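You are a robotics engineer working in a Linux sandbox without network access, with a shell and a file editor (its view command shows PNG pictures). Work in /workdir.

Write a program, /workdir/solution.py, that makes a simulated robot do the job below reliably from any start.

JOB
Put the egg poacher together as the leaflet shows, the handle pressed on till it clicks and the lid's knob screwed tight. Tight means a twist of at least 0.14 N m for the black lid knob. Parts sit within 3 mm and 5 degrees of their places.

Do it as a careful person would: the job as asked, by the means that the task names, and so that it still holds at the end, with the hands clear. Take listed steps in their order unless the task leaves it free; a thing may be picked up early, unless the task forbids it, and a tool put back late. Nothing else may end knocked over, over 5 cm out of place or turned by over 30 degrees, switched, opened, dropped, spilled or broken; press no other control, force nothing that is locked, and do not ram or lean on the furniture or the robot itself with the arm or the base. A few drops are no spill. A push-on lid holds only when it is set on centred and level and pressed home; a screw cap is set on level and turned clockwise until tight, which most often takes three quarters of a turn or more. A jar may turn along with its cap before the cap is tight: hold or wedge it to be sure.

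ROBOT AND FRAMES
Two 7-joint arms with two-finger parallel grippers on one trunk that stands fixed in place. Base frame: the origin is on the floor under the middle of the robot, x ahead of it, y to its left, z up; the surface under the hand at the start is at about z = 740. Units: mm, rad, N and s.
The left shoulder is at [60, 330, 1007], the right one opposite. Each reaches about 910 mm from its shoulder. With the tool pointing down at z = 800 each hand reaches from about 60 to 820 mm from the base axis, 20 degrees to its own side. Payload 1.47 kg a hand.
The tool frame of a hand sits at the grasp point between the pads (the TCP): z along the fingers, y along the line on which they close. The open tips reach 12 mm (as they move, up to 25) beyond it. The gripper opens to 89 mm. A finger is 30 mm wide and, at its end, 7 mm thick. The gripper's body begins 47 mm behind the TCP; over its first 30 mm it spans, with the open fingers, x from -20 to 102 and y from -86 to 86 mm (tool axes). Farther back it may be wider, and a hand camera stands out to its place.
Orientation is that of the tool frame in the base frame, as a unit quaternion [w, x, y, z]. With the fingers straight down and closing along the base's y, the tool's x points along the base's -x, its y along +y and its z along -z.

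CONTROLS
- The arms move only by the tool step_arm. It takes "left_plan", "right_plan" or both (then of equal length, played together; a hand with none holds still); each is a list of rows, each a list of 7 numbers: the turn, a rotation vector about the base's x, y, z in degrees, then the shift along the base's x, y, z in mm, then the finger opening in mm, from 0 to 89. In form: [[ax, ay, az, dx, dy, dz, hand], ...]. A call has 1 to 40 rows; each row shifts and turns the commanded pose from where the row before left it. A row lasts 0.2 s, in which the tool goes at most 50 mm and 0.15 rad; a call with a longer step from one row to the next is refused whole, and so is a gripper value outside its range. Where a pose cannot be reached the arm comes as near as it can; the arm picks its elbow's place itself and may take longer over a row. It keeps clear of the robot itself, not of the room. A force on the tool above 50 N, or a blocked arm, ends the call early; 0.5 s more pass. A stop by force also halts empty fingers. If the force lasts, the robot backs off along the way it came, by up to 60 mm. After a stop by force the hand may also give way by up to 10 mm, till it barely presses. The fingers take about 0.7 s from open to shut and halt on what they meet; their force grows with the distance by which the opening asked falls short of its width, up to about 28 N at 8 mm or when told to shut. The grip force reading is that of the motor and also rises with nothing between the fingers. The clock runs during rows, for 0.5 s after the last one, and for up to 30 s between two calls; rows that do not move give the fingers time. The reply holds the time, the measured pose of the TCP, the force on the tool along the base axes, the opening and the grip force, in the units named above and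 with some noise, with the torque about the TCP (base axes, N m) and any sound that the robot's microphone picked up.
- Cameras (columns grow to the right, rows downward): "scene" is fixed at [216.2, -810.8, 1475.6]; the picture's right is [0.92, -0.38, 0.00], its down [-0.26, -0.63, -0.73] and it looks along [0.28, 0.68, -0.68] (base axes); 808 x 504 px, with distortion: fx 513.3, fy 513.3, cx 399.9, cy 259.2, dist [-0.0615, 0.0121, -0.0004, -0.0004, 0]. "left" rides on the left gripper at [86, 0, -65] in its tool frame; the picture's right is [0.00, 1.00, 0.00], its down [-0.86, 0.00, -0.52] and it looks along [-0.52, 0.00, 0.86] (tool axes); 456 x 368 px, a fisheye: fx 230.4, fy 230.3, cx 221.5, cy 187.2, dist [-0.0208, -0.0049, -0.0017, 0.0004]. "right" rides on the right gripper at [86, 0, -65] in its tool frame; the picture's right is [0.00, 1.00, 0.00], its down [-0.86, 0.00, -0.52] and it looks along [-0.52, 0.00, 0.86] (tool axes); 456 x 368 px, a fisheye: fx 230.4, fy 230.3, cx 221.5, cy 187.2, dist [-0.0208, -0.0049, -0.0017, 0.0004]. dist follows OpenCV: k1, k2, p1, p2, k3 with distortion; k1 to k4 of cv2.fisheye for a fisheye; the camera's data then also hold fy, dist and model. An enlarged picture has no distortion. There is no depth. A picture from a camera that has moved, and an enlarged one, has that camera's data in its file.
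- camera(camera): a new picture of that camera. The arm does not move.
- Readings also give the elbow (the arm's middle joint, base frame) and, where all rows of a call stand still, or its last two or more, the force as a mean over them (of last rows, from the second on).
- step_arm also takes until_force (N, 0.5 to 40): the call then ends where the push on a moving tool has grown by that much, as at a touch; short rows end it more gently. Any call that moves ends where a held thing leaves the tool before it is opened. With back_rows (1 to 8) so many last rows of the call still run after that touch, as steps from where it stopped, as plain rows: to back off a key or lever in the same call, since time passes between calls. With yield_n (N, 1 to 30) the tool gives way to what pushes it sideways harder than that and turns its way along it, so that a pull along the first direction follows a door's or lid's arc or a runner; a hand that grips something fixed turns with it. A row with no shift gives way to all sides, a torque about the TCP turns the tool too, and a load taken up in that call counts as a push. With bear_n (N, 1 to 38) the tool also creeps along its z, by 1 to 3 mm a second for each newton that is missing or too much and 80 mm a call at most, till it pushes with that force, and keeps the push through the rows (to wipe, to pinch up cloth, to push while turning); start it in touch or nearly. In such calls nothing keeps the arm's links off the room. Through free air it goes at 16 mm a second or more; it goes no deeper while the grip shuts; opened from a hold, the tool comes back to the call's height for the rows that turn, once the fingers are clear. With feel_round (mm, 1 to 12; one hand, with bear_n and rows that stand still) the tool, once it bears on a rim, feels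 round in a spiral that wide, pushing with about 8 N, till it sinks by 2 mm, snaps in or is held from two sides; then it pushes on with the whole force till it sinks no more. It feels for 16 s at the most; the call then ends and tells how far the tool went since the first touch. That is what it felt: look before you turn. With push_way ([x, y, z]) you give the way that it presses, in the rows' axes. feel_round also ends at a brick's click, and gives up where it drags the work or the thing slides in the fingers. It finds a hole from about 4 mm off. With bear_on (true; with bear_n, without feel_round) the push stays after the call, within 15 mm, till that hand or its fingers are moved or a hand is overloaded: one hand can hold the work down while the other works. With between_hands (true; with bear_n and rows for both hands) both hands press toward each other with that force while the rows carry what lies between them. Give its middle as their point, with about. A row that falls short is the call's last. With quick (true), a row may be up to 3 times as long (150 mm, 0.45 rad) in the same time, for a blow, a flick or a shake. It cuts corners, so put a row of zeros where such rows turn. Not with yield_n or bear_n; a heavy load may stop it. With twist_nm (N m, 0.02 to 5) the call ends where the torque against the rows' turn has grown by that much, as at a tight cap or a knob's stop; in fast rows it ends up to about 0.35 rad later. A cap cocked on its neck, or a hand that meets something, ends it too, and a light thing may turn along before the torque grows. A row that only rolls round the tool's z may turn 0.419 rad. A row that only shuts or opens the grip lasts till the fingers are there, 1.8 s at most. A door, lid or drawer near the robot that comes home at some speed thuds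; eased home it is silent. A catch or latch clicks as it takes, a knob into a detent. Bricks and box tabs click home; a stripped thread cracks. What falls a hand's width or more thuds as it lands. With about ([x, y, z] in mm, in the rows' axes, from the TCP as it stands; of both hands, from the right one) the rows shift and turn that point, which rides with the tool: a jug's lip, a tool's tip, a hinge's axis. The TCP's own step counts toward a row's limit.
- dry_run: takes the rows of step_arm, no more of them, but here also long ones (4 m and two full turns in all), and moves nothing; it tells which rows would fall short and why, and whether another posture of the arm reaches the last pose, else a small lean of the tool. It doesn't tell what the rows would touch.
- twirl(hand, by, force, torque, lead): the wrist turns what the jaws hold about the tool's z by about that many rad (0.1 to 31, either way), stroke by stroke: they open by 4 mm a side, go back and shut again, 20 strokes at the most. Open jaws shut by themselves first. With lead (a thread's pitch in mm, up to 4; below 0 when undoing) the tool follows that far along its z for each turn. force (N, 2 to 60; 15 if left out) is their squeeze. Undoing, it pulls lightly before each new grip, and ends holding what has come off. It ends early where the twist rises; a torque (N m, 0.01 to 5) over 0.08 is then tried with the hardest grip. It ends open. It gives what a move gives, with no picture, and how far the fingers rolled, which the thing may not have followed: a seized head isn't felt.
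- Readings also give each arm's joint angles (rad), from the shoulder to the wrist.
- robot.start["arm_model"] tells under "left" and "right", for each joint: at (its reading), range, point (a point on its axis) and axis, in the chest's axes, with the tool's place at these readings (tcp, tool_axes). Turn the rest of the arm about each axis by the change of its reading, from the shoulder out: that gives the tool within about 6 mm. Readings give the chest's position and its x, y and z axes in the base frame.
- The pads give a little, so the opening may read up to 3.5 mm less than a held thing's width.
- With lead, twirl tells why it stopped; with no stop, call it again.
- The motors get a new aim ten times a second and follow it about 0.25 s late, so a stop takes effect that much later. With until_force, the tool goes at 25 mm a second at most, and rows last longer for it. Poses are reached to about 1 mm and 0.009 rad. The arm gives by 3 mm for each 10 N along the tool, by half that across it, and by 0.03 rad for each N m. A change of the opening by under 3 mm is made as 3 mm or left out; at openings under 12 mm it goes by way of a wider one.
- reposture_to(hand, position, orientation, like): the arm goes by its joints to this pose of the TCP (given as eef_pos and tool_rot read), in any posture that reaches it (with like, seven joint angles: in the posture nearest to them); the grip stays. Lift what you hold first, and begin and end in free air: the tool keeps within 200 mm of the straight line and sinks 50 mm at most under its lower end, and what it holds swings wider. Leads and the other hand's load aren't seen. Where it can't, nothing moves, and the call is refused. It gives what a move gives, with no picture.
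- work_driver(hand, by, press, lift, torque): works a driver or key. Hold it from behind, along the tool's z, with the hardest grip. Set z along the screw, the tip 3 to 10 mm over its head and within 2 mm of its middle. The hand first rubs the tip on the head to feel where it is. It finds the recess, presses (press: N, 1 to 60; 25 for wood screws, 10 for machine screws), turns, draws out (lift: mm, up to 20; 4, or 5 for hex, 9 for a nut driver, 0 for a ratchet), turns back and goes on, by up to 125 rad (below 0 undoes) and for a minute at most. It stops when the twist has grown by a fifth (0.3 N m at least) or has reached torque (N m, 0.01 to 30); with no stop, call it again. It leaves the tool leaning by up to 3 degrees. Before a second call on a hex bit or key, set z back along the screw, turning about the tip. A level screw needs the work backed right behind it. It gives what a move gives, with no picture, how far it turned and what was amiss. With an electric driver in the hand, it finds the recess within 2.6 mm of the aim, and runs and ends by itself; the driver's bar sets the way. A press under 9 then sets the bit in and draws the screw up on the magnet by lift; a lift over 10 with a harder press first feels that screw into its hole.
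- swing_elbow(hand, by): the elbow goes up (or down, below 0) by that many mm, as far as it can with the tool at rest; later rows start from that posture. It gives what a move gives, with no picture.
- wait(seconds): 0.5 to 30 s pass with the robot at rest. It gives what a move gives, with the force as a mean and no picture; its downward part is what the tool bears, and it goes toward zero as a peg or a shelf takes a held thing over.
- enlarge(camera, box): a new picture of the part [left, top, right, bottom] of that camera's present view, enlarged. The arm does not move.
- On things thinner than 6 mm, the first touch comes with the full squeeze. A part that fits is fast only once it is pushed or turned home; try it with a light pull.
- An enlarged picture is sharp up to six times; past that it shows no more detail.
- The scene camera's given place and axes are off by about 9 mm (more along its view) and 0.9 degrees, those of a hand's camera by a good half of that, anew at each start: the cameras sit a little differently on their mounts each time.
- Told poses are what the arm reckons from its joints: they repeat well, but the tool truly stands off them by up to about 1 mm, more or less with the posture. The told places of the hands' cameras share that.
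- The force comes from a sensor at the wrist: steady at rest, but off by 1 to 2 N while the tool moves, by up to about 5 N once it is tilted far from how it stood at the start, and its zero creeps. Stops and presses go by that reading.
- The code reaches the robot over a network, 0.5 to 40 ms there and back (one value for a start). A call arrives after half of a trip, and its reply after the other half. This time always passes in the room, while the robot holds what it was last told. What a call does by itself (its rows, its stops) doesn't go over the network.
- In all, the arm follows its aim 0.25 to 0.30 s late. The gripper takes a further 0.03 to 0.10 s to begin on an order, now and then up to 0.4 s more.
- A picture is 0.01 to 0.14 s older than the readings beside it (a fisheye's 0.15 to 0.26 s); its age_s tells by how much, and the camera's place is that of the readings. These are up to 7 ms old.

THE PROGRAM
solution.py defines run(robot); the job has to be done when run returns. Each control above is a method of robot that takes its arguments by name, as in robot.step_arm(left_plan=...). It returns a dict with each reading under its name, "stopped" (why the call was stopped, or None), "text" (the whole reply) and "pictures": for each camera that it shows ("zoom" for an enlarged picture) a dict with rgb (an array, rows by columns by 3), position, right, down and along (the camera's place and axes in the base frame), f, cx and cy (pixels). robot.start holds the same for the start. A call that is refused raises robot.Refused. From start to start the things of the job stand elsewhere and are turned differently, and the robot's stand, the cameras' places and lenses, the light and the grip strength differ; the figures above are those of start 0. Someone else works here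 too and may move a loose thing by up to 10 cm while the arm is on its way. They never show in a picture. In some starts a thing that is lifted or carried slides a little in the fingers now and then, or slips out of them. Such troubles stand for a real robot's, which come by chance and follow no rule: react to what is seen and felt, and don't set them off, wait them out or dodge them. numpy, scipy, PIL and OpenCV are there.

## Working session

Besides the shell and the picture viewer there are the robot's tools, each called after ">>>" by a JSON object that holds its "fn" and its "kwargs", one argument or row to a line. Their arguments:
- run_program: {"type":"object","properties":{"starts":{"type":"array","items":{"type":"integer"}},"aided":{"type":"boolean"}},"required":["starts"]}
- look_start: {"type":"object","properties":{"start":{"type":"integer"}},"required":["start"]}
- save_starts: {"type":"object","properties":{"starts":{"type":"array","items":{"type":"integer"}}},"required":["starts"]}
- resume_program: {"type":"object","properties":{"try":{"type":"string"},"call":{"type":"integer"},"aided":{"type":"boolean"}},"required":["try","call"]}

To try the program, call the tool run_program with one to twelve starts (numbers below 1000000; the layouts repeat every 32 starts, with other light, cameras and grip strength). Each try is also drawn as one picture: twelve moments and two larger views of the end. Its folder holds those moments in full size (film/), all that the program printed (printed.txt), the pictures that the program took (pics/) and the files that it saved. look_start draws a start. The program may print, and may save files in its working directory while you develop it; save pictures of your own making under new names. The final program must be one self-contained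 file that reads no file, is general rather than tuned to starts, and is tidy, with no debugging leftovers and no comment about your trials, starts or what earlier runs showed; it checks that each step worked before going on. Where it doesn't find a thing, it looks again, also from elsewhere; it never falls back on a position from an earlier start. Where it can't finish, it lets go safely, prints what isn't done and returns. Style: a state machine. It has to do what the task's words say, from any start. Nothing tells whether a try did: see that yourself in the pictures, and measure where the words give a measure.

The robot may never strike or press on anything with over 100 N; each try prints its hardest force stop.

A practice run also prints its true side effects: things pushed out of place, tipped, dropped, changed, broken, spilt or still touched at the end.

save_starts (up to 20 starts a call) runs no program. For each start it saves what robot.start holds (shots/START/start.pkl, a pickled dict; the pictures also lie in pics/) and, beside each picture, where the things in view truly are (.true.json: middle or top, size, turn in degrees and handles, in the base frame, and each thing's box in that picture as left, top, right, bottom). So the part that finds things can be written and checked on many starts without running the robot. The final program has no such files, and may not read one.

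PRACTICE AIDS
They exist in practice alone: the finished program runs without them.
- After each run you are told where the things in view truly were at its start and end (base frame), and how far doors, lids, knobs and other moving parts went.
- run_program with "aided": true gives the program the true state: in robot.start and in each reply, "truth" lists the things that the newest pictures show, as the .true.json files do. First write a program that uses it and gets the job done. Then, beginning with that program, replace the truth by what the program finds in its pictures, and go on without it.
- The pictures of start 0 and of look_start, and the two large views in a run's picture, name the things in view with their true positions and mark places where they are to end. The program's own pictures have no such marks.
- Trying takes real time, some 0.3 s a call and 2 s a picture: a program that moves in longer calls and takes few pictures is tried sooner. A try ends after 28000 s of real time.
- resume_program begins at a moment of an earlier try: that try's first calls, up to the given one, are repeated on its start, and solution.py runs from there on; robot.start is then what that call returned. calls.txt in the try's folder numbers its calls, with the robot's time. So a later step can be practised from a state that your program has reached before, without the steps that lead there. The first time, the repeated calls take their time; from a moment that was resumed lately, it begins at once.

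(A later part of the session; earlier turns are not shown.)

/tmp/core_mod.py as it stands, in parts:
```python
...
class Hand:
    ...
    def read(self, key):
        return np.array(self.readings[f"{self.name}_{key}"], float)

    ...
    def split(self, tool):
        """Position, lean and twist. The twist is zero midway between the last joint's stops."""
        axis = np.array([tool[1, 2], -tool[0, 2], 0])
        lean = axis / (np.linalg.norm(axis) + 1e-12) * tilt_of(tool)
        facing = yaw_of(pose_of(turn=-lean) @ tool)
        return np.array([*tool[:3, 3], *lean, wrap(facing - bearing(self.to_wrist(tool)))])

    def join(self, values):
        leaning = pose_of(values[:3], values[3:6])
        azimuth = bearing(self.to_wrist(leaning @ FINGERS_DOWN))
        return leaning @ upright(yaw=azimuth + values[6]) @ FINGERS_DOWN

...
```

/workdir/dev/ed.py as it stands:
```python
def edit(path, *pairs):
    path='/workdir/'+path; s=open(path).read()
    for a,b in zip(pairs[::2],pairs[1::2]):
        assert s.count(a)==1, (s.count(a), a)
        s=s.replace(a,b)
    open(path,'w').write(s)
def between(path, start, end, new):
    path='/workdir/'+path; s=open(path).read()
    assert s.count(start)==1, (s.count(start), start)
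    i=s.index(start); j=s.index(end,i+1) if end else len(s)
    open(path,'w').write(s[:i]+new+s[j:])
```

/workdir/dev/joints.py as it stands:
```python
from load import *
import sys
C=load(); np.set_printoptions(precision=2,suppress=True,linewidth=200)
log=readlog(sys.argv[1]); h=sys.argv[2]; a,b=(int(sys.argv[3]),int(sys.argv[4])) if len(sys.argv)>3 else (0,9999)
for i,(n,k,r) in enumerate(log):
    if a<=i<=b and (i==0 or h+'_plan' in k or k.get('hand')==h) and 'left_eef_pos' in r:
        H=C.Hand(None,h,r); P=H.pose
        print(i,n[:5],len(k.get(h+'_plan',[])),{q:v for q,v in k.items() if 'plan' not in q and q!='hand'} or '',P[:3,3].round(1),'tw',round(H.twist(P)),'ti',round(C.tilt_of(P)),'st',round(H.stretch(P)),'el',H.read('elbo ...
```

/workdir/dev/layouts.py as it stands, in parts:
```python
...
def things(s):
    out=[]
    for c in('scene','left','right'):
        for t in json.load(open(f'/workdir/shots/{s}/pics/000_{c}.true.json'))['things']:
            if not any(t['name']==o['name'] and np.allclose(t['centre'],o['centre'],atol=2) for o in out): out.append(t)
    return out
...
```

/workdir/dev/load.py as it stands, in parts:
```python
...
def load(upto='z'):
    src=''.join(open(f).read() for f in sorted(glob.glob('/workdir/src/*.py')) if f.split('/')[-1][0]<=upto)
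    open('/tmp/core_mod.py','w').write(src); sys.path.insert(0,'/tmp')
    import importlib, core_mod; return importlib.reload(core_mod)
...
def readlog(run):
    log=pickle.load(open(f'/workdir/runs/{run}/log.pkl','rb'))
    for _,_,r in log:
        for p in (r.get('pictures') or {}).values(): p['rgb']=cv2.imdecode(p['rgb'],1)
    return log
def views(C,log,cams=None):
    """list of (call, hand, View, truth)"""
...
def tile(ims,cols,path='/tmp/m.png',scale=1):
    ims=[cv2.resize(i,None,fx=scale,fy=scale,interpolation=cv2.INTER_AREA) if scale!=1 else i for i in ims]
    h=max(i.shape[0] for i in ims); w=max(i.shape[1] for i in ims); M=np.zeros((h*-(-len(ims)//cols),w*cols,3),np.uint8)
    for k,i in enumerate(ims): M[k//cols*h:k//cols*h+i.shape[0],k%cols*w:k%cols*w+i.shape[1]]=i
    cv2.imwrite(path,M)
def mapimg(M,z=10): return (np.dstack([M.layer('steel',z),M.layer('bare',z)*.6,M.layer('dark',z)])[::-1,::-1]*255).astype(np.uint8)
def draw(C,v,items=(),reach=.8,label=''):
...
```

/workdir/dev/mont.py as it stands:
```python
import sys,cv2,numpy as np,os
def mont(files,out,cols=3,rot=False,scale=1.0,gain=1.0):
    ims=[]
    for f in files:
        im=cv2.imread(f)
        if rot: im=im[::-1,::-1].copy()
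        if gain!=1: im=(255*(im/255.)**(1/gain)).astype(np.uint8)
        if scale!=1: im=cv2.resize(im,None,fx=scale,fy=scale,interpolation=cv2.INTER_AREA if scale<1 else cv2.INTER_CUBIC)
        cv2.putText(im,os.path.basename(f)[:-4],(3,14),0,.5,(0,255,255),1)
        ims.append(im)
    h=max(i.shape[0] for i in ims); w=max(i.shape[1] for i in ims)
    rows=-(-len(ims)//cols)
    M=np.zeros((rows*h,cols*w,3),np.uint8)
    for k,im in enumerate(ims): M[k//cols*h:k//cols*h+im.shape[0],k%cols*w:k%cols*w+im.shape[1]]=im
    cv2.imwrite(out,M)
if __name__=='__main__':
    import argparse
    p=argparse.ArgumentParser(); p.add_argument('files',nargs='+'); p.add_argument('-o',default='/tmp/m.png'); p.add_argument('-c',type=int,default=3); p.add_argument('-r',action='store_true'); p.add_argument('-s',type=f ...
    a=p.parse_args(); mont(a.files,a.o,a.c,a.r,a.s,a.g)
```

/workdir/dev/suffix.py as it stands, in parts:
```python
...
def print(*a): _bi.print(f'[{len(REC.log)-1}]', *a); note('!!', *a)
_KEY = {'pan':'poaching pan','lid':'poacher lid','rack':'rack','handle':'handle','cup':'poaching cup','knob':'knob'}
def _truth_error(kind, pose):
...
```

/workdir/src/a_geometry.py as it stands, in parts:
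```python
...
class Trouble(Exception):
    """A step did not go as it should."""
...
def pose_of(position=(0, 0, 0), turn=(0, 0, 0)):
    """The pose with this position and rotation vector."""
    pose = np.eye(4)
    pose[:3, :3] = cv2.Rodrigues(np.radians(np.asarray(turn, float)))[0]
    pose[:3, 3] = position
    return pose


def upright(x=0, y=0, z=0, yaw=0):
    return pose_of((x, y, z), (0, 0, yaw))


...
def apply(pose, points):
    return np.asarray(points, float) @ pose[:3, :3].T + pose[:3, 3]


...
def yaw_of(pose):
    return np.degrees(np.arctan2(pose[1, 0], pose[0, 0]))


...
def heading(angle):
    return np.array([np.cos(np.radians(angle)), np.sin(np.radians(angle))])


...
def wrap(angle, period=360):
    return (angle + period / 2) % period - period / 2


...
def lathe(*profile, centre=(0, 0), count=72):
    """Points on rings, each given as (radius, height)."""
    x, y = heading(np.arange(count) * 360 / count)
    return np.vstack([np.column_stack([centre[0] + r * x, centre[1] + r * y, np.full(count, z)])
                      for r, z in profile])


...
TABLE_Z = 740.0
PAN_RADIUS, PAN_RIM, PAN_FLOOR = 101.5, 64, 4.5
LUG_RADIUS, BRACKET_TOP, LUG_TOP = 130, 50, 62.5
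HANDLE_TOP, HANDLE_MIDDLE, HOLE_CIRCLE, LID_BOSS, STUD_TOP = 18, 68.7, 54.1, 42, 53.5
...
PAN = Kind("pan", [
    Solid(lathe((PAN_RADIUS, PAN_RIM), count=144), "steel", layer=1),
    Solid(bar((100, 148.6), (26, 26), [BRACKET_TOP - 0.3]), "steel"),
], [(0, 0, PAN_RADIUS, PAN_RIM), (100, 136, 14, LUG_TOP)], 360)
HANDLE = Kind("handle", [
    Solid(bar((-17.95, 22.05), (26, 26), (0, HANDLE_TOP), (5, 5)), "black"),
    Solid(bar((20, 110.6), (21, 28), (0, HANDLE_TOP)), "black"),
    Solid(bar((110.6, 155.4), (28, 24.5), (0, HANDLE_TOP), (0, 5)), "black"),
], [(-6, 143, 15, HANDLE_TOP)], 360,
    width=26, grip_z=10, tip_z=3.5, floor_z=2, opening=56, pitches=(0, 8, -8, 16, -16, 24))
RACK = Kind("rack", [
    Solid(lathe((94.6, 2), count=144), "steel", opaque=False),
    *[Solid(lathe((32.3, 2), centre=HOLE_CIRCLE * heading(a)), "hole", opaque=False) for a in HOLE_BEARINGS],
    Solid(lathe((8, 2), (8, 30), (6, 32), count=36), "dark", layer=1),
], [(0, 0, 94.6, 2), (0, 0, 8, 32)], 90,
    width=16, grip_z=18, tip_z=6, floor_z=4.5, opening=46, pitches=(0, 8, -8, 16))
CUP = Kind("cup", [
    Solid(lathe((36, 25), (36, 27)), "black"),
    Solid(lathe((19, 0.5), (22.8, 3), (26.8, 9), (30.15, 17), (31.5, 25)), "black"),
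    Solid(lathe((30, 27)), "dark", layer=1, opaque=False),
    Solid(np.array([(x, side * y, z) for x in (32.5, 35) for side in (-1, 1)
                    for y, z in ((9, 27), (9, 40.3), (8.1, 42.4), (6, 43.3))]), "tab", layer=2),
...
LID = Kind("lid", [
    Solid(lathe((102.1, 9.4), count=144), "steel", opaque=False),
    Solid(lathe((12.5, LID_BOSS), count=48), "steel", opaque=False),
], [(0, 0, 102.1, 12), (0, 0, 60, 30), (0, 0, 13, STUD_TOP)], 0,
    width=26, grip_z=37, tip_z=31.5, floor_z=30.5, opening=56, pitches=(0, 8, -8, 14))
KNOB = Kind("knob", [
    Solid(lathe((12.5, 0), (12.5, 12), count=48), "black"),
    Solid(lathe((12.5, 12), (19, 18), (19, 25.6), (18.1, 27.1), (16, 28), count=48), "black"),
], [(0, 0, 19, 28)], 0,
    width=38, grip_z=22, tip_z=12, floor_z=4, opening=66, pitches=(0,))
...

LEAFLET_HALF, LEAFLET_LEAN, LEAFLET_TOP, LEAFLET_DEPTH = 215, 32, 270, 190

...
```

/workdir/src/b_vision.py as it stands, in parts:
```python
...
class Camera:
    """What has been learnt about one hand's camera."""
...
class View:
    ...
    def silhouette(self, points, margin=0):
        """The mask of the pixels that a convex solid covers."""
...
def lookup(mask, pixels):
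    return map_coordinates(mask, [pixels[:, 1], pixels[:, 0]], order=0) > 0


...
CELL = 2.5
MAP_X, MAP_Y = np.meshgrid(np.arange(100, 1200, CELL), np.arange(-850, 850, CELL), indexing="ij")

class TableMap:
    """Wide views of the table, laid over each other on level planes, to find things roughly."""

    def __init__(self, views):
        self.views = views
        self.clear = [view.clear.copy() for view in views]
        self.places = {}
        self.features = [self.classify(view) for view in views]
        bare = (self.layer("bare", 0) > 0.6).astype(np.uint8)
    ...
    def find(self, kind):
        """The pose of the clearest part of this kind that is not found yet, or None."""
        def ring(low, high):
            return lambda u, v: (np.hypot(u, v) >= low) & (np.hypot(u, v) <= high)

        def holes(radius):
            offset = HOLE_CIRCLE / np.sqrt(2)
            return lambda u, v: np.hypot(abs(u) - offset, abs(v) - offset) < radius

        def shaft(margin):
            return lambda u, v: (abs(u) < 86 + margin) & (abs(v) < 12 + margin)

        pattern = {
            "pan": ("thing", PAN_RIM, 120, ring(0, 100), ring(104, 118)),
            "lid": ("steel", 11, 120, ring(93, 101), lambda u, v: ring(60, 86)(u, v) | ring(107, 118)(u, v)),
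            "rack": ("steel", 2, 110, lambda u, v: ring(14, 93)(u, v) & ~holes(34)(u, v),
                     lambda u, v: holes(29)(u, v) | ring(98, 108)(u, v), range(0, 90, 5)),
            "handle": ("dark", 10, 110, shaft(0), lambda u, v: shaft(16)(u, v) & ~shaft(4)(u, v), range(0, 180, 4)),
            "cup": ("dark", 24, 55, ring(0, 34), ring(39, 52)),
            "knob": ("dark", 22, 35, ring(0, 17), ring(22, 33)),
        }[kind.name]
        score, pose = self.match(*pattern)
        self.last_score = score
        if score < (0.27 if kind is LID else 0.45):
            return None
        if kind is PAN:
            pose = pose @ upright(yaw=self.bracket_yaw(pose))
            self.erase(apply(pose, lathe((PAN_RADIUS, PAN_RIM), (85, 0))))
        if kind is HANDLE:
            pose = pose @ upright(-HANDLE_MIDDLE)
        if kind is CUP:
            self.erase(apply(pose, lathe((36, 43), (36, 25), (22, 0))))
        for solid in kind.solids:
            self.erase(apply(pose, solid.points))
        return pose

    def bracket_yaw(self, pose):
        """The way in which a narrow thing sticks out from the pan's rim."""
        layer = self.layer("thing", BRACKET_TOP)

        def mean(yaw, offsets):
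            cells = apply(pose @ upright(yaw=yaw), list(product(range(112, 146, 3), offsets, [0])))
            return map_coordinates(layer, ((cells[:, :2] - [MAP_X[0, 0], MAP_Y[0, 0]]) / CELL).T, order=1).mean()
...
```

```bash
cd /workdir/dev && python3 joints.py 019_start9 left 0 30 | cut -c1-210; python3 joints.py 019_start9 left 238 246 | cut -c1-210; grep -v 'fit#' ../runs/019_start9/notes.txt | tail -32 | cut -c1-150; python3 mont.py -c 2 -o /tmp/m.png ../shots/9/pics/000_scene.png ../shots/3/pics/000_scene.png
```

```text
0 start 0  [475.4 253.2 995.2] tw -170 ti 0 st 418 el [  89.  428. 1287.] [ 1.39 -0.4  -1.06  2.13 -0.37  1.23 -2.65] op 88.7 F [0. 0. 0.]  
5 swing 0 {'by': 100} [475.3 253.1 994.9] tw -170 ti 0 st 418 el [  70.  372. 1302.] [ 0.92 -0.23 -0.68  2.15 -0.16  1.18 -2.83] op 88.7 F [ 0.  -0.3  0. ] ['left hand out of reach, approached as far as the arm
6 step_ 16  [ 539.7  330.6 1080.2] tw -90 ti 0 st 515 el [ 114.  329. 1300.] [ 0.69  0.01 -0.7   1.71  0.01  1.43 -1.58] op 88.7 F [0.  0.  0.1]  
8 step_ 17  [ 620.7  399.1 1040.4] tw 0 ti 0 st 565 el [ 211.  286. 1259.] [ 0.55  0.43 -0.88  1.42  0.33  1.45 -0.21] op 88.7 F [-0.1 -0.1  0. ]  
10 step_ 13  [ 619.7  100.  1039.8] tw 1 ti 0 st 598 el [ 211.  212. 1235.] [ 0.84  0.56 -0.68  1.19  0.34  1.51 -0.17] op 88.7 F [0.  0.1 0. ]  
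12 step_ 17  [ 541.1  229.9 1080.6] tw 90 ti 0 st 524 el [ 120.  298. 1297.] [ 1.22  0.09 -1.06  1.67  0.07  1.44  1.51] op 88.7 F [ 0.  -0.2  0. ]  
14 step_ 15  [ 382.7  298.9 1035.6] tw 31 ti 1 st 368 el [  17.  517. 1235.] [ 1.16 -0.82 -0.74  2.31 -0.54  1.51  1.07] op 88.7 F [ 0.3 -0.6 -0.2]  stopped in row 10 (left hand): the arm was blocked (forearm 
15 swing 0 {'by': 100} [ 384.3  300.2 1036.1] tw 31 ti 1 st 369 el [ -33.  403. 1280.] [ 0.52 -0.57 -0.33  2.34 -0.2   1.35  0.73] op 88.7 F [-0.2 -0.4 -0.1] ['left hand out of reach, approached as far as the a
16 step_ 16  [ 491.4  369.9 1040. ] tw -90 ti 0 st 454 el [  65.  392. 1298.] [ 0.93 -0.27 -0.91  1.99 -0.22  1.32 -1.39] op 88.7 F [0.1 0.  0. ]  
17 step_ 3  [ 489.8  369.8 1039.7] tw -90 ti 0 st 452 el [  64.  393. 1298.] [ 0.92 -0.28 -0.9   2.   -0.23  1.32 -1.38] op 88.7 F [ 0.  -0.2  0. ]  
19 step_ 17  [570.6 440.1 999.3] tw 0 ti 0 st 505 el [ 170.  293. 1281.] [ 0.73  0.28 -1.06  1.75  0.26  1.25 -0.18] op 88.7 F [ 0.  -0.3  0. ]  
21 step_ 13  [ 569.4  140.2 1000.7] tw 0 ti 0 st 526 el [ 156.  242. 1275.] [ 1.03  0.31 -0.79  1.65  0.23  1.28 -0.15] op 88.7 F [ 0.  -0.1  0.1]  
23 step_ 18  [ 488.9  270.4 1039.5] tw 90 ti 0 st 452 el [  76.  384. 1299.] [ 1.09 -0.25 -0.85  2.   -0.2   1.31  1.74] op 88.7 F [ 0.  -0.2  0. ]  
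25 step_ 15  [ 365.5  316.  1023.2] tw 31 ti 1 st 349 el [ -14.  505. 1236.] [ 1.   -0.82 -0.67  2.39 -0.49  1.48  1.03] op 88.7 F [-0.1 -0.3  0.1]  stopped in row 10 (left hand): the arm was blocked (forearm 
26 swing 0 {'by': 100} [ 365.4  315.9 1022.8] tw 31 ti 1 st 349 el [ -52.  404. 1273.] [ 0.46 -0.63 -0.31  2.41 -0.21  1.35  0.73] op 88.7 F [ 0.  -0.3  0. ] ['left hand out of reach, approached as far as the a
27 step_ 16  [ 549.2  292.1 1049.3] tw -82 ti 0 st 506 el [ 123.  317. 1298.] [ 0.76  0.05 -0.71  1.76  0.04  1.35 -1.47] op 88.7 F [-0.1  0.1  0. ]  
28 step_ 4  [ 559.7  290.1 1049.5] tw -90 ti 0 st 515 el [ 133.  308. 1295.] [ 0.74  0.1  -0.7   1.71  0.07  1.36 -1.62] op 88.7 F [-0.2 -0.2  0.1]  
30 step_ 17  [ 640.5  360.1 1011.1] tw 0 ti 0 st 564 el [ 225.  260. 1245.] [ 0.64  0.53 -0.94  1.42  0.42  1.4  -0.26] op 88.7 F [-0.2 -0.3  0.1]  
238 step_ 1  [424.   -0.6 775.7] tw 71 ti 30 st 366 el [  69.  150. 1244.] [ 1.75  0.53 -0.88  2.34 -0.35  0.29  1.55] op 84.3 F [-0.3  0.1  0. ]  
239 step_ 5  [424.2  -0.1 819.5] tw 71 ti 30 st 365 el [  65.  183. 1266.] [ 1.84  0.4  -0.99  2.34 -0.41  0.41  1.54] op 84.3 F [-0.3 -0.1 -0.2]  
240 swing 0 {'by': 100} [424.3  -0.1 819.3] tw 71 ti 30 st 365 el [  79.  194. 1271.] [ 1.73  0.35 -0.88  2.33 -0.54  0.44  1.64] op 84.3 F [-0.4  0.  -0.1] ['left hand out of reach, approached as far as the ar
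241 step_ 9  [372.6 -33.5 831.9] tw 80 ti 0 st 411 el [ 108.  216. 1278.] [ 1.4   0.27 -0.55  2.17  0.2   0.75  1.24] op 84.3 F [-0.6 -0.1  0.2]  
244 step_ 17  [319.3 242.7 963.1] tw 20 ti 0 st 282 el [ -20.  503. 1235.] [ 0.99 -0.84 -0.55  2.64 -0.42  1.28  0.76] op 84.3 F [-0.6 -0.4  0.1]  stopped in row 13 (left hand): the arm was blocked (forearm 
245 swing 0 {'by': 100} [319.2 242.6 962.9] tw 20 ti 0 st 281 el [ -68.  419. 1261.] [ 0.55 -0.72 -0.19  2.66 -0.13  1.2   0.48] op 84.3 F [-0.4 -0.4  0. ] ['left hand out of reach, approached as far as the arm
246 step_ 17  [ 540.1  330.1 1079.8] tw -90 ti 0 st 515 el [ 114.  329. 1300.] [ 0.77  0.01 -0.77  1.71  0.01  1.43 -1.58] op 84.3 F [-0.6 -0.4  0.1]  
[220] == SEAT_CUP
[224] cup direct inf None
[224] cup relay 3.6 left f255 p30 a0 s0 -> [430.   0.] yaw 120
[236] put cup: touched True at -1.4
[242] cup direct 0.9 right f0 p0 a0 s0 -> [699. -94.] yaw -5
[244]    stop stopped in row 13 (left hand): the arm was blocked (forearm on something outside); the commanded pose is now the measured one
[244] !! SEAT_CUP: stopped in row 13 (left hand): the arm was blocked (forearm on something outside); the commanded pose is now the measured one
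[244] == RECOVER
[244] == SURVEY
[264] map [[1087, -736], [234, -730], [243, 574], [1097, 568]] leaflet (array([ 862., -108.]), -6) [('pan', 645, -88), ('lid', 600, 180), ('cup', 432,
[264] == SEAT_CUP
[268] !! SEAT_CUP: the cup is not where it was expected
[268] == RECOVER
[268] == SURVEY
[286] map [[1086, -736], [237, -732], [244, 570], [1092, 566]] leaflet (array([ 868., -102.]), -6) [('pan', 645, -90), ('lid', 600, 180), ('cup', 360,
[286] == SEAT_CUP
[290] cup direct 0.7 right f0 p0 a0 s0 -> [699. -95.] yaw -5
[306] put cup: touched True at 4.6
[311] cup off by 1.2 mm 1.4 deg
[311] == SEAT_LID
[314] lid direct 3.0 left f340 p8 a0 s0 -> [645. -89.] yaw -20
[328] put lid: touched True at -0.2
[333] lid off by 0.7 mm 0.0 deg
[333] == SET_KNOB
[338] knob direct 0.9 right f0 p0 a0 s0 -> [648. -90.] yaw 40
[357] poke [0. 0.] height 4.2 at [-0.31  0.7 ]
[360] == SCREW_KNOB
[365] stroke False -150 [-0.02  0.21  0.  ] [-0.9 -0.1  6.4] 137.4
[370] stroke False -150 [0.02 0.1  0.02] [-6.7 -1.5 15. ] 133.6
[375] stroke False -150 [0.05 0.11 0.02] [-7.2 -2.2 14.9] 125.2
[380] stroke True -40 [ 0.02  0.05 -0.04] [ 0.  -0.5  0.3] 117.8
[384] !! end; cpu 24
```

View /tmp/m.png

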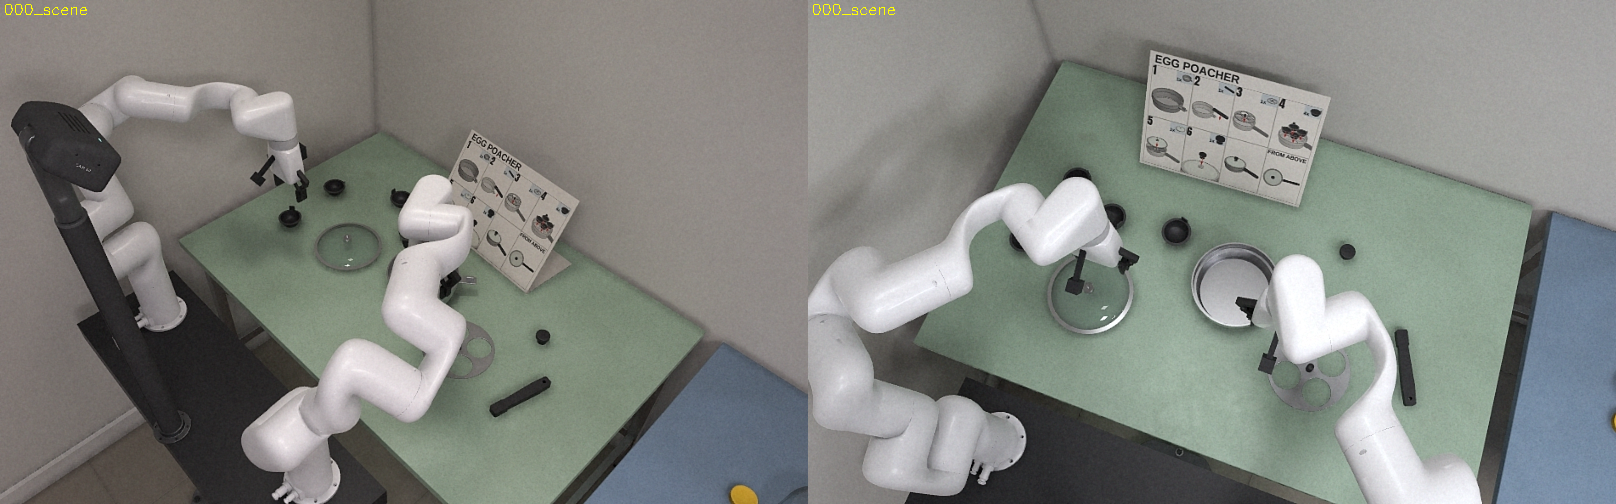

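```bash
cd /workdir/dev && cat > surveys.py <<'EOF'
from load import *
import re,glob,sys
from layouts import things
def surveys(C,run):
    """first-survey views with calibrated cameras"""
    log=readlog(run); txt=open(f'/workdir/runs/{run}/notes.txt').read()
    cams={h:C.Camera() for h in('left','right')}
    vs=views(C,log,cams); M=re.findall(r'calibrated on \w+ ([\d.]+) \[(.*?)\] \[(.*?)\]',txt); M=[m for m in M if float(m[0])>=.25]
    mounts={h:C.pose_of(np.array(m[1].split(),float),np.array(m[2].split(),float)) for h,m in zip(('right','left'),M)}
    ends=sorted({int(a) for a in re.findall(r'\[(\d+)\] map',txt)}); out=[]
    for e in ends:
        g=[v for v in vs if v.call<=e and v.call>0][-8:]
        if all(v.fisheye is not None for v in g) and g[-1].call==e: out.append(g)
    return out,cams,mounts
if __name__=='__main__':
    C=load(); ims=[]; raw=[]
    for run in sys.argv[1:]:
        S,cams,mounts=surveys(C,run)
        for h in cams: cams[h].mount=mounts[h]
        M=C.TableMap(S[0]); ims.append(mapimg(M)[60:430,40:640]); raw.append(cv2.resize(S[0][5].rgb[::-1,::-1,::-1],None,fx=1,fy=1)); raw.append(S[0][4].rgb[::-1,::-1,::-1])
    out=[]
    for i,m in enumerate(ims): out+=[m,raw[2*i],raw[2*i+1]]
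    tile(out,3)
EOF
python3 surveys.py 019_start0 019_start3 019_start6
```

```text
(no output)
```

View /tmp/m.png

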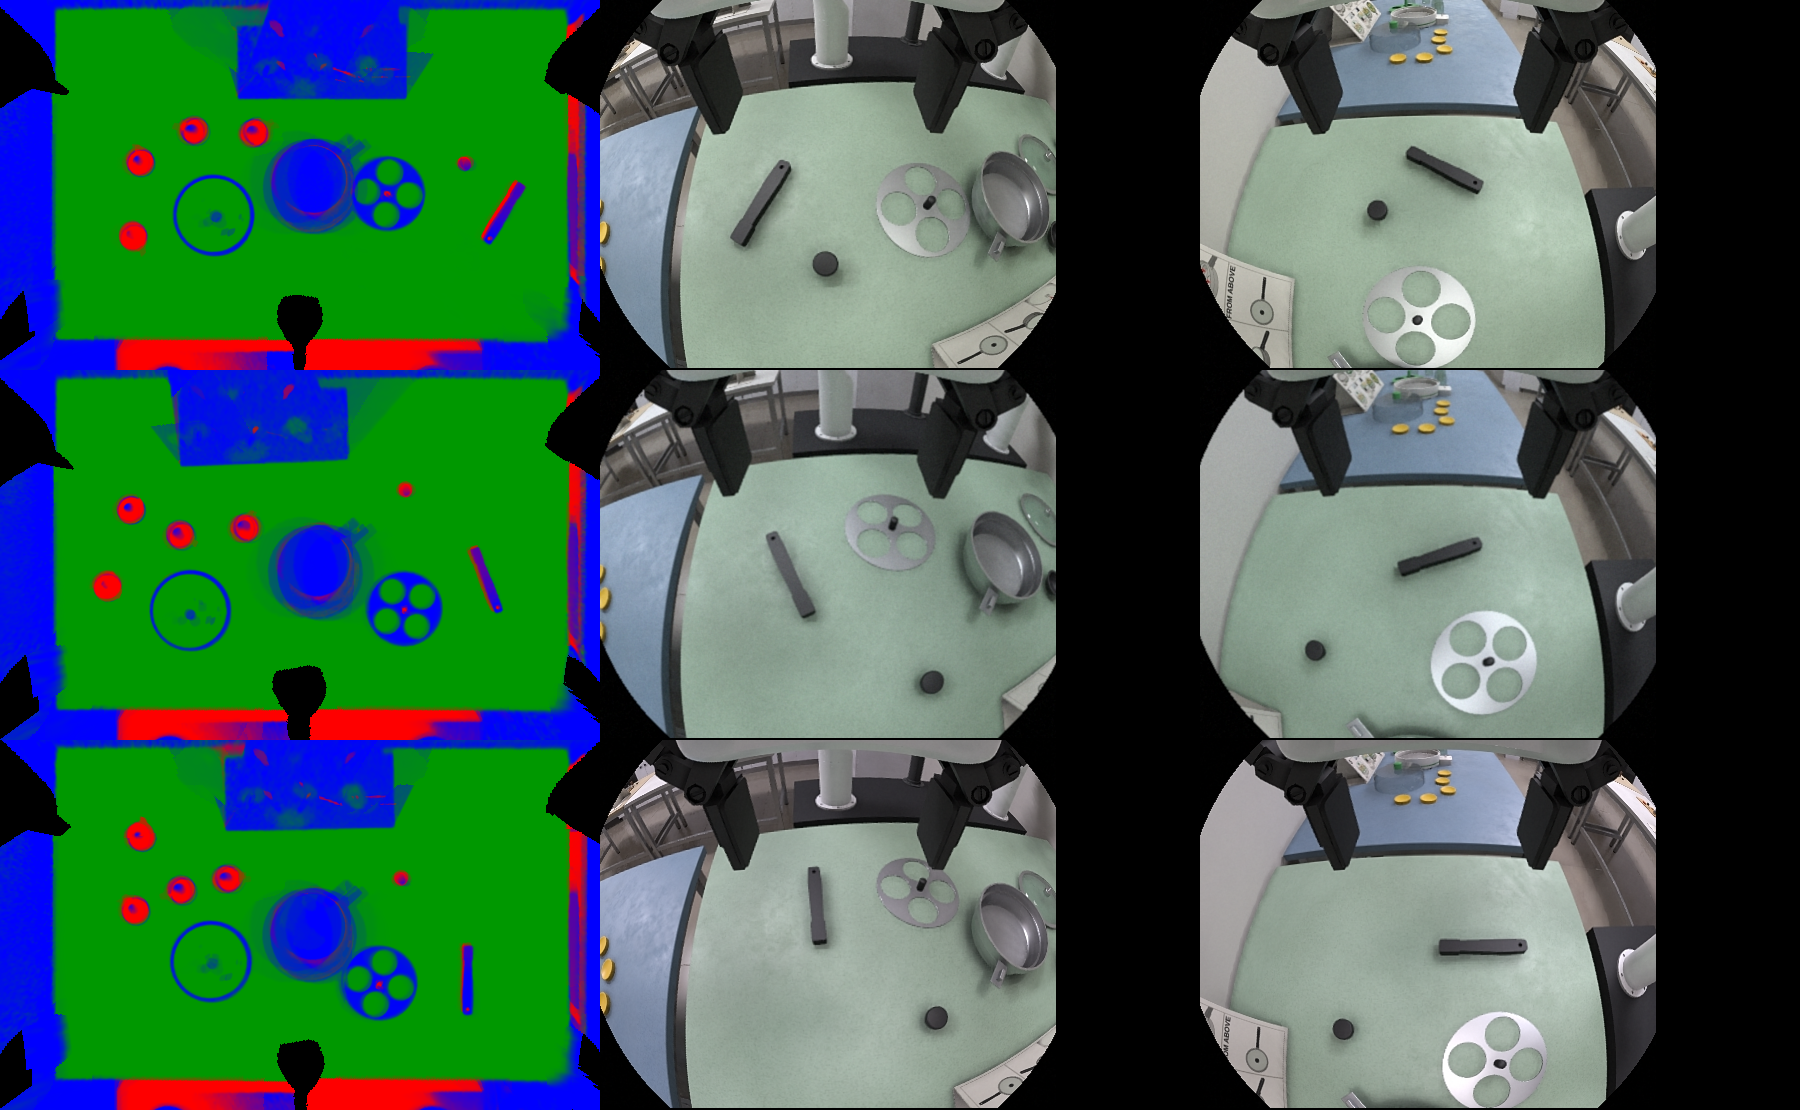

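```bash
cd /workdir/dev && python3 - <<'EOF'
from ed import *
between('src/b_vision.py','class TableMap:',None,'''def ring(low, high):
    return lambda u, v: (np.hypot(u, v) >= low) & (np.hypot(u, v) <= high)


def holes(radius):
    offset = HOLE_CIRCLE / np.sqrt(2)
    return lambda u, v: np.hypot(abs(u) - offset, abs(v) - offset) < radius


def shaft(margin):
    return lambda u, v: (abs(u) < 86 + margin) & (abs(v) < 12 + margin)


PATTERNS = {    # height, half size, where the part is, where bare table is, turns to try
    PAN: (PAN_RIM, 120, ring(0, 100), ring(104, 118)),
    LID: (10, 120, ring(93, 101), lambda u, v: ring(60, 86)(u, v) | ring(107, 118)(u, v)),
    RACK: (2, 110, lambda u, v: ring(14, 93)(u, v) & ~holes(34)(u, v),
           lambda u, v: holes(29)(u, v) | ring(98, 108)(u, v), range(0, 90, 5)),
    HANDLE: (10, 110, shaft(0), lambda u, v: shaft(18)(u, v) & ~shaft(6)(u, v), range(0, 180, 4)),
    CUP: (24, 55, ring(0, 34), ring(39, 52)),
    KNOB: (20, 35, ring(0, 17), ring(23, 34)),
}


class TableMap:
    """Wide views of the table, laid over each other on level planes, to find things roughly."""

    def __init__(self, views):
        self.views, self.places = views, {}
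        self.clear = [view.clear.copy() for view in views]
        self.covered = [self.classify(view) for view in views]
        bare = (self.layer(0, unseen=1) < 0.4).astype(np.uint8)
        bare = cv2.morphologyEx(bare, cv2.MORPH_OPEN, np.ones((25, 25), np.uint8))
        contours = cv2.findContours(bare, cv2.RETR_EXTERNAL, cv2.CHAIN_APPROX_SIMPLE)[0]
        if not contours:
            raise Trouble("the table is not in view")
        corners = cv2.boxPoints(cv2.minAreaRect(max(contours, key=cv2.contourArea)))
        self.corners = corners[:, ::-1] * CELL + [MAP_X[0, 0], MAP_Y[0, 0]]
        self.on_table = cv2.erode(cv2.fillConvexPoly(0 * bare, corners.astype(np.int32), 1),
                                  np.ones((9, 9), np.uint8))

    def classify(self, view):
        """For each pixel, how unlike the green table it looks."""
        light, green = (cv2.GaussianBlur(view.channels[name], (0, 0), 0.8) for name in ("light", "green"))
        green = green / (light + 10)
        pixels = self.place(view, 0)[0][::4, ::4].reshape(-1, 2)
        pixels = pixels[lookup(view.clear, pixels)].astype(int)
        greens, lights = green[pixels[:, 1], pixels[:, 0]], light[pixels[:, 1], pixels[:, 0]]
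        greenest = greens > np.percentile(greens, 70)
        dark = (0.5 - light / np.median(lights[greenest])) / 0.15
        grey = (np.median(greens[greenest]) - green - 0.055) / 0.06
        return np.clip(np.maximum(dark, grey), 0, 1)

    def place(self, view, height):
        """Where the cells at a height lie in a view, and how well it sees them."""
        if (view, height) not in self.places:
            cells = np.dstack([MAP_X, MAP_Y, np.full_like(MAP_X, TABLE_Z + height)])
            rays = view.eye - cells
            weights = 1e4 * rays[..., 2] ** 2 / (rays ** 2).sum(2) ** 2
            self.places[view, height] = view.pixels(cells).astype(np.float32), weights.astype(np.float32)
        return self.places[view, height]

    def layer(self, height, unseen=0):
        """How surely something covers each cell of the plane at that height."""
        total, weight = 1e-6 * unseen, 1e-6
        for view, clear, covered in zip(self.views, self.clear, self.covered):
            pixels, weights = self.place(view, height)
            weights = weights * cv2.remap(clear, pixels, None, cv2.INTER_NEAREST)
            total = total + weights * cv2.remap(covered, pixels, None, cv2.INTER_LINEAR)
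            weight = weight + weights
        return (total / weight).astype(np.float32)

    def erase(self, points, margin=5):
        """Takes a thing that has been found out of the views."""
        for view, clear in zip(self.views, self.clear):
            clear &= 1 - view.silhouette(points, margin)

    def match(self, height, size, inside, outside, yaws=(0,)):
        """The best place for a pattern, and its score: the cover inside less that outside."""
        layer = self.layer(height) * self.on_table
        cells = np.arange(-(size // CELL), size // CELL + 1) * CELL
        best = -1, None
        for yaw in yaws:
            (c, s), x, y = heading(yaw), cells[:, None], cells[None, :]
            u, v = c * x + s * y, c * y - s * x
            plus, minus = inside(u, v), outside(u, v)
            score = cv2.filter2D(layer, -1, (plus / plus.sum() - minus / minus.sum()).astype(np.float32))
            cell = np.unravel_index(score.argmax(), score.shape)
            if score[cell] > best[0]:
                best = score[cell], upright(MAP_X[cell], MAP_Y[cell], TABLE_Z, yaw)
        return best

    def find_leaflet(self):
        """The pose of the middle of the leaflet's lower edge, x pointing into it."""
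        score, pose = self.match(
            0, 250, lambda u, v: (abs(u - 30) < 30) & (abs(v) < LEAFLET_HALF),
            lambda u, v: (abs(u) < 30) & (abs(v) < LEAFLET_HALF + 30) & ((u < 0) | (abs(v) > LEAFLET_HALF)),
            range(-44, 45, 2))
        if score < 0.55:
            return None
        top = LEAFLET_TOP * np.tan(np.radians(LEAFLET_LEAN))
        self.erase(apply(pose, [(x, side * LEAFLET_HALF, z) for side in (-1, 1)
                                for x, z in ((0, 0), (top, LEAFLET_TOP), (LEAFLET_DEPTH, 0))]), 12)
        return pose

    def find(self, kind):
        """The pose of the clearest part of this kind that is not found yet, or None."""
        score, pose = self.match(*PATTERNS[kind])
        if score < (0.33 if kind is LID else 0.5):
            return None
        if kind is PAN:
            pose = pose @ upright(yaw=self.bracket_yaw(pose))
            self.erase(apply(pose, lathe((PAN_RADIUS, PAN_RIM), (85, 0))))
        if kind is HANDLE:
            pose = pose @ upright(-HANDLE_MIDDLE)
        if kind is CUP:
            self.erase(apply(pose, lathe((36, 43), (36, 25), (22, 0))))
        for solid in kind.solids:
            self.erase(apply(pose, solid.points))
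        return pose

    def bracket_yaw(self, pose):
        """The way in which a narrow thing sticks out from the pan's rim."""
        layer = self.layer(BRACKET_TOP)

        def mean(yaw, offsets):
            cells = apply(pose @ upright(yaw=yaw), list(product(range(112, 146, 3), offsets, [0])))
            return map_coordinates(layer, ((cells[:, :2] - [MAP_X[0, 0], MAP_Y[0, 0]]) / CELL).T, order=1).mean()

        return max(range(360), key=lambda yaw: mean(yaw, (-10, -5, 0, 5, 10)) - mean(yaw, (-22, -17, 17, 22)))
''')
edit('src/a_geometry.py','= 215, 32, 270, 190','= 210, 32, 270, 190')
edit('dev/load.py',"np.dstack([M.layer('steel',z),M.layer('bare',z)*.6,M.layer('dark',z)])","np.dstack([M.layer(z),M.layer(z,1),M.layer(z)])")
EOF
cat > t_map.py <<'EOF'
from surveys import *
from multiprocessing import Pool
C=load(); key={'pan':'poaching pan','lid':'poacher lid','rack':'rack','handle':'handle','cup':'poaching cup','knob':'knob'}
_match=C.TableMap.match
def match(s,*a):
    r=_match(s,*a); s.last=r[0]; return r
C.TableMap.match=match
def one(run):
    S,cams,mounts=surveys(C,run); res=''
    for cal in (0,1):
        if cal:
            for h in mounts: cams[h].mount=mounts[h]
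        M=C.TableMap(S[0]); T=[t for v in S[0] for t in v.truth or []] or things(int(run.split('start')[1])%32)
        L=M.find_leaflet(); out=f'{run[4:]:8} {cal} leaf {M.last:.2f}'
        for k in (C.PAN,C.LID,C.RACK,C.HANDLE,C.CUP,C.CUP,C.CUP,C.CUP,C.KNOB):
            p=M.find(k); out+=f' {k.name[0]} {M.last:.2f}'
            if p is None: out+=' NONE'; continue
            c=C.apply(p,[{'pan':23.5,'handle':68.7}.get(k.name,0),0,0])[:2]
            t=min([t for t in T if key[k.name] in t['name']],key=lambda t:np.linalg.norm(t['centre'][:2]-c))
            out+=f'/{np.linalg.norm(t["centre"][:2]-c):.0f}'
            if k.name in('pan','rack','handle'): out+=f'/{C.wrap(C.yaw_of(p)-t["yaw"],{"pan":360,"rack":90,"handle":180}[k.name]):.0f}'
        out+=' | false '+' '.join(f'{M.match(*C.PATTERNS[k])[0]:.2f}' for k in C.PARTS)
        res+=out+'\n'
    return res
if __name__=='__main__':
    with Pool(6) as P: print(''.join(P.map(one,sys.argv[1:])))
EOF
nproc; python3 t_map.py 018_start1 018_start5 019_start{0,2,3,4,6,7,8,9}
```

```text
2
start1   0 leaf 0.67 p 0.89/6/-1 l 0.42/7 r 0.75/3/-2 h 0.86/8/2 c 0.86/7 c 0.83/8 c 0.83/7 c 0.79/6 k 0.79/5 | false 0.24 0.20 0.69 0.57 0.73
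start1   1 leaf 0.72 p 0.93/2/-1 l 0.77/2 r 0.93/1/-2 h 0.91/2/2 c 0.96/2 c 0.95/4 c 0.94/2 c 0.92/1 k 0.93/0 | false 0.13 0.07 0.55 0.48 0.64
start5   0 leaf 0.74 p 0.90/3/0 l 0.52/5 r 0.83/1/0 h 0.92/2/1 c 0.91/9 c 0.88/9 c 0.87/8 c 0.78/2 k 0.91/5 | false 0.18 0.11 0.73 0.50 0.70
start5   1 leaf 0.73 p 0.92/1/0 l 0.74/1 r 0.88/1/0 h 0.93/2/1 c 0.95/2 c 0.93/3 c 0.92/2 c 0.88/1 k 0.92/3 | false 0.14 0.07 0.52 0.51 0.71
start0   0 leaf 0.75 p 0.80/2/0 l 0.48/6 r 0.80/2/0 h 0.86/4/0 c 0.89/8 c 0.85/9 c 0.84/5 c 0.84/5 k 0.89/3 | false 0.16 0.05 0.44 0.54 0.66
start0   1 leaf 0.78 p 0.87/2/0 l 0.78/3 r 0.88/2/0 h 0.93/3/0 c 0.95/3 c 0.95/4 c 0.95/3 c 0.93/3 k 0.94/0 | false 0.13 0.06 0.46 0.57 0.66
start2   0 leaf 0.74 p 0.87/5/-0 l 0.58/5 r 0.77/5/1 h 0.91/8/-1 c 0.88/7 c 0.87/6 c 0.85/5 c 0.83/2 k 0.79/6 | false 0.18 0.09 0.49 0.53 0.66
start2   1 leaf 0.81 p 0.91/1/-0 l 0.82/2 r 0.95/1/1 h 0.91/3/-1 c 0.96/3 c 0.96/2 c 0.94/2 c 0.94/5 k 0.93/2 | false 0.12 0.05 0.25 0.39 0.54
start3   0 leaf 0.70 p 0.87/2/0 l 0.40/2 r 0.89/2/0 h 0.93/4/-1 c 0.90/9 c 0.87/7 c 0.84/2 c 0.83/4 k 0.94/3 | false 0.13 0.13 0.75 0.57 0.69
start3   1 leaf 0.72 p 0.91/3/0 l 0.71/2 r 0.93/2/0 h 0.91/4/-1 c 0.96/2 c 0.95/2 c 0.94/2 c 0.94/1 k 0.96/3 | false 0.12 0.03 0.46 0.59 0.68
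start4   0 leaf 0.69 p 0.89/5/-0 l 0.63/2 r 0.77/4/1 h 0.90/2/2 c 0.92/3 c 0.92/2 c 0.90/3 c 0.86/5 k 0.88/9 | false 0.15 0.06 0.55 0.50 0.69
start4   1 leaf 0.75 p 0.93/2/-0 l 0.73/2 r 0.88/1/1 h 0.92/2/2 c 0.95/2 c 0.94/3 c 0.93/3 c 0.92/0 k 0.95/1 | false 0.17 0.08 0.47 0.51 0.67
start6   0 leaf 0.71 p 0.85/3/-0 l 0.72/2 r 0.76/2/2 h 0.86/3/1 c 0.95/1 c 0.94/2 c 0.94/3 c 0.94/2 k 0.84/3 | false 0.12 0.22 0.59 0.57 0.65
start6   1 leaf 0.74 p 0.86/1/-0 l 0.74/2 r 0.89/2/2 h 0.94/2/1 c 0.95/0 c 0.94/2 c 0.94/1 c 0.93/2 k 0.96/2 | false 0.15 0.07 0.62 0.57 0.69
start7   0 leaf 0.73 p 0.86/4/-2 l 0.54/6 r 0.86/2/0 h 0.90/2/0 c 0.88/5 c 0.88/4 c 0.86/6 c 0.84/3 k 0.91/1 | false 0.14 0.07 0.34 0.39 0.65
start7   1 leaf 0.74 p 0.88/1/-0 l 0.79/2 r 0.93/0/0 h 0.93/2/0 c 0.96/2 c 0.95/2 c 0.93/3 c 0.91/2 k 0.94/2 | false 0.17 0.08 0.36 0.36 0.58
start8   0 leaf 0.78 p 0.84/4/-1 l 0.72/3 r 0.81/3/2 h 0.85/5/1 c 0.95/7 c 0.95/8 c 0.92/6 c 0.91/7 k 0.88/3 | false 0.14 0.07 0.47 0.61 0.57
start8   1 leaf 0.82 p 0.89/2/-1 l 0.82/3 r 0.96/1/2 h 0.92/3/1 c 0.96/4 c 0.95/2 c 0.94/4 c 0.94/4 k 0.96/0 | false 0.11 0.05 0.39 0.59 0.64
start9   0 leaf 0.77 p 0.83/4/-1 l 0.34/5 r 0.82/2/-3 h 0.92/5/1 c 0.85/7 c 0.78/12 c 0.77/8 c 0.77/1 k 0.94/7 | false 0.13 0.11 0.63 0.61 0.52
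start9   1 leaf 0.78 p 0.91/2/-1 l 0.81/2 r 0.93/2/2 h 0.93/4/1 c 0.95/3 c 0.95/4 c 0.94/1 c 0.91/3 k 0.95/2 | false 0.15 0.06 0.40 0.47 0.62
```

```bash
cd /workdir/runs; sed -n '/HOOK_HANDLE/,$p' 019_start2/notes.txt | cut -c1-150 | grep -v ' map ' | head -48; echo; sed -n '/SEAT_LID/,$p' 019_start7/notes.txt | cut -c1-250
```

```text
[46] == HOOK_HANDLE
[50]   fit#0 inspect handle q 0.79 n 255 moved [ 0.  -2.8 -0.4] [0.  0.  0.4] err [-1.2 -0.4 -0.4] yaw -0.6
[50] handle direct 0.8 right f0 p0 a0 s0 -> [ 667. -177.] yaw -48
[52]   fit#1 measure_pan pan q 0.87 n 215 moved [-0.4 -0.9 -0.3] [ 0.   0.  -0.1] err [-1.3 -0.8 -0.3] yaw -0.1
[55]   fit#2 confirm handle q 1.00 n 189 moved [ 0.9 -0.5 -0. ] [0. 0. 0.] err [-0.3  0.1 -0.4] yaw -0.5
[59]    stop stopped in row 7 (right hand): the held thing left the tool; the commanded pose is now the measured one
[59] !! HOOK_HANDLE: stopped in row 7 (right hand): the held thing left the tool; the commanded pose is now the measured one
[59] == RECOVER
[60] == SURVEY
[80] == HOOK_HANDLE
[82]   fit#3 inspect handle q 0.86 n 254 moved [-0.1 -3.  -0.2] [ 0.   0.  -0.3] err [-1.   0.4 -0.2] yaw -0.3
[82] handle direct 0.8 right f0 p0 a0 s0 -> [ 667. -177.] yaw -48
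[84]   fit#4 measure_pan pan q 0.87 n 217 moved [-0.8 -0.8 -0.3] [ 0.   0.  -0.1] err [-1.5 -0.4 -0.3] yaw -0.1
[88]   fit#5 confirm handle q 1.00 n 194 moved [ 0.1 -0.5 -0.1] [0.  0.  0.1] err [-0.6  0.2 -0.3] yaw -0.2
[93]   fit#6 measure_load handle q 1.00 n 84 moved [ 0.3  0.1 -0.2] [-0.   0.4  0.1] err [-0.2 -0.3 -0.9] yaw -0.1
[97]   fit#7 hook_handle pan q 0.70 n 223 moved [-0.2  0.3 -0.1] [ 0.   0.  -0.1] err [-1.5 -0.  -0.4] yaw -0.2
[98]   fit#8 measure_load handle q 1.00 n 84 moved [-0.1 -0.7 -0.1] [ 0.   0.  -0.2] err [-0.9 -1.2 -0.8] yaw -0.8
[104] poke [0. 0.] height 1.5 at [ 0.58 -0.06]
[107] == PRESS_HANDLE
[107] press left 79 0 28 0
[117] head at 1.1
[118]    heard snap
[118] pressed snap [-14.5  -2.4  34.9] [-1.5  0.1 20.4] [2.8 1.3 0.1]
[121] == SEAT_RACK
[124]   fit#9 inspect rack q 0.83 n 688 moved [-0.2 -1.4  0. ] [ 0.   0.  -0.9] err [-1.  -0.4  0. ] yaw 0.1
[124] rack direct 0.0 right f0 p0 a0 s0 -> [579. -80.] yaw 42
[126]   fit#10 measure_pan pan q 0.88 n 388 moved [ 0.3  1.6 -0.1] [0.  0.  0.7] err [ 0.1  1.  -0.5] yaw -0.5
[129]   fit#11 confirm rack q 0.86 n 621 moved [0.5 0.1 0.1] [ 0.  0. -0.] err [-0.5 -0.3  0.1] yaw 0.1
[134]   fit#12 measure_load rack q 0.90 n 419 moved [ 0.1 -0.2  0.1] [ 0.1  0.2 -0.1] err [-0.8 -0.   0.1] yaw 0.0
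[136]   fit#13 measure_load rack q 0.21 n 427 moved [ 3.  -0.1 -0.5] [-0.1  0.5 -0.2] err [2.1 1.6 6.6] yaw 0.2
[136] !! SEAT_RACK: the rack is not where it was expected
[136] == RECOVER
[140]   fit#14 measure_load rack q 0.35 n 419 moved [ 0.3 -0.  -1.1] [-0.1  3.3 -0.2] err [0.6 1.  6.3] yaw -0.2 tilt 0/3
[140] !! RECOVER: the rack is not where it was expected
[140] == RECOVER
[143]   fit#15 measure_load rack q 0.33 n 421 moved [ 0.7  0.2 -0.9] [-0.1  3.4 -0.2] err [0.8 1.4 6.3] yaw -0.2 tilt 1/3
[143] !! RECOVER: the rack is not where it was expected
[143] == RECOVER
[146]   fit#16 measure_load rack q 0.30 n 421 moved [ 0.7  0.1 -1. ] [-0.1  3.5 -0.2] err [1.  1.3 6. ] yaw -0.2 tilt 1/4
[146] !! RECOVER: the rack is not where it was expected
[146] == RECOVER
[149]   fit#17 measure_load rack q 0.33 n 421 moved [ 0.5  0.1 -1. ] [-0.1  2.8 -0.1] err [0.6 0.5 5.5] yaw -0.1 tilt 0/3
[149] !! RECOVER: the rack is not where it was expected
[150] !! end; cpu 20

[234] == SEAT_LID
[238]   fit#42 inspect lid q 0.01 n 218 moved [10.8  0.2 -0. ] [0. 0. 0.] err [70.8 12.7  0.7]
[238] !! SEAT_LID: the lid is not where it was expected
[238] == RECOVER
[238] == SURVEY
[255] map [[1037, -733], [187, -730], [192, 573], [1042, 570]] leaflet (array([810., -75.]), 0) [('pan', 580, -80), ('lid', 480, 172), ('knob', 768, -382)]
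[255] == SEAT_LID
[259]   fit#43 inspect lid q 0.95 n 218 moved [-0.9 -0.8  0. ] [0. 0. 0.] err [-0.9  1.7  0.7]
[259] lid direct 0.0 left f320 p0 a0 s0 -> [580. -80.] yaw -17
[261]   fit#44 measure_pan pan q 0.93 n 308 moved [ 0.2  1.  -0.6] [ 0.   0.  -0.1] err [ 0.8  0.4 -0.6] yaw -0.1
[264]   fit#45 confirm lid q 0.91 n 191 moved [ 0.5 -0.  -0.1] [0. 0. 0.] err [-0.4  1.6  0.6]
[269]   fit#46 measure_load lid q 0.42 n 137 moved [-0.4  0.6 -0.7] [1. 1. 0.] err [-0.4  0.3  3.1] tilt 0/2
[269] !! SEAT_LID: the lid is not where it was expected
[269] == RECOVER
[272]   fit#47 measure_load lid q 0.60 n 138 moved [-0.2  0.6 -0.9] [1.9 2.1 0. ] err [0.5 0.5 2.5] tilt 0/3
[274] put lid: touched True at 2.4
[278] == SURVEY
[296] map [[188, -730], [188, 5], [1035, 5], [1035, -730]] leaflet None [('pan', 582, -80), ('knob', 770, -382)]
[296] == SEAT_LID
[296] !! SEAT_LID: no lid is found
[296] == RECOVER
[296] == SURVEY
[297] !! SURVEY: no free way for the left hand
[297] == RECOVER
[297] == SURVEY
[297] !! SURVEY: no free way for the left hand
[297] == RECOVER
[297] == SURVEY
[297] !! SURVEY: no free way for the left hand
[297] !! end; cpu 24
```

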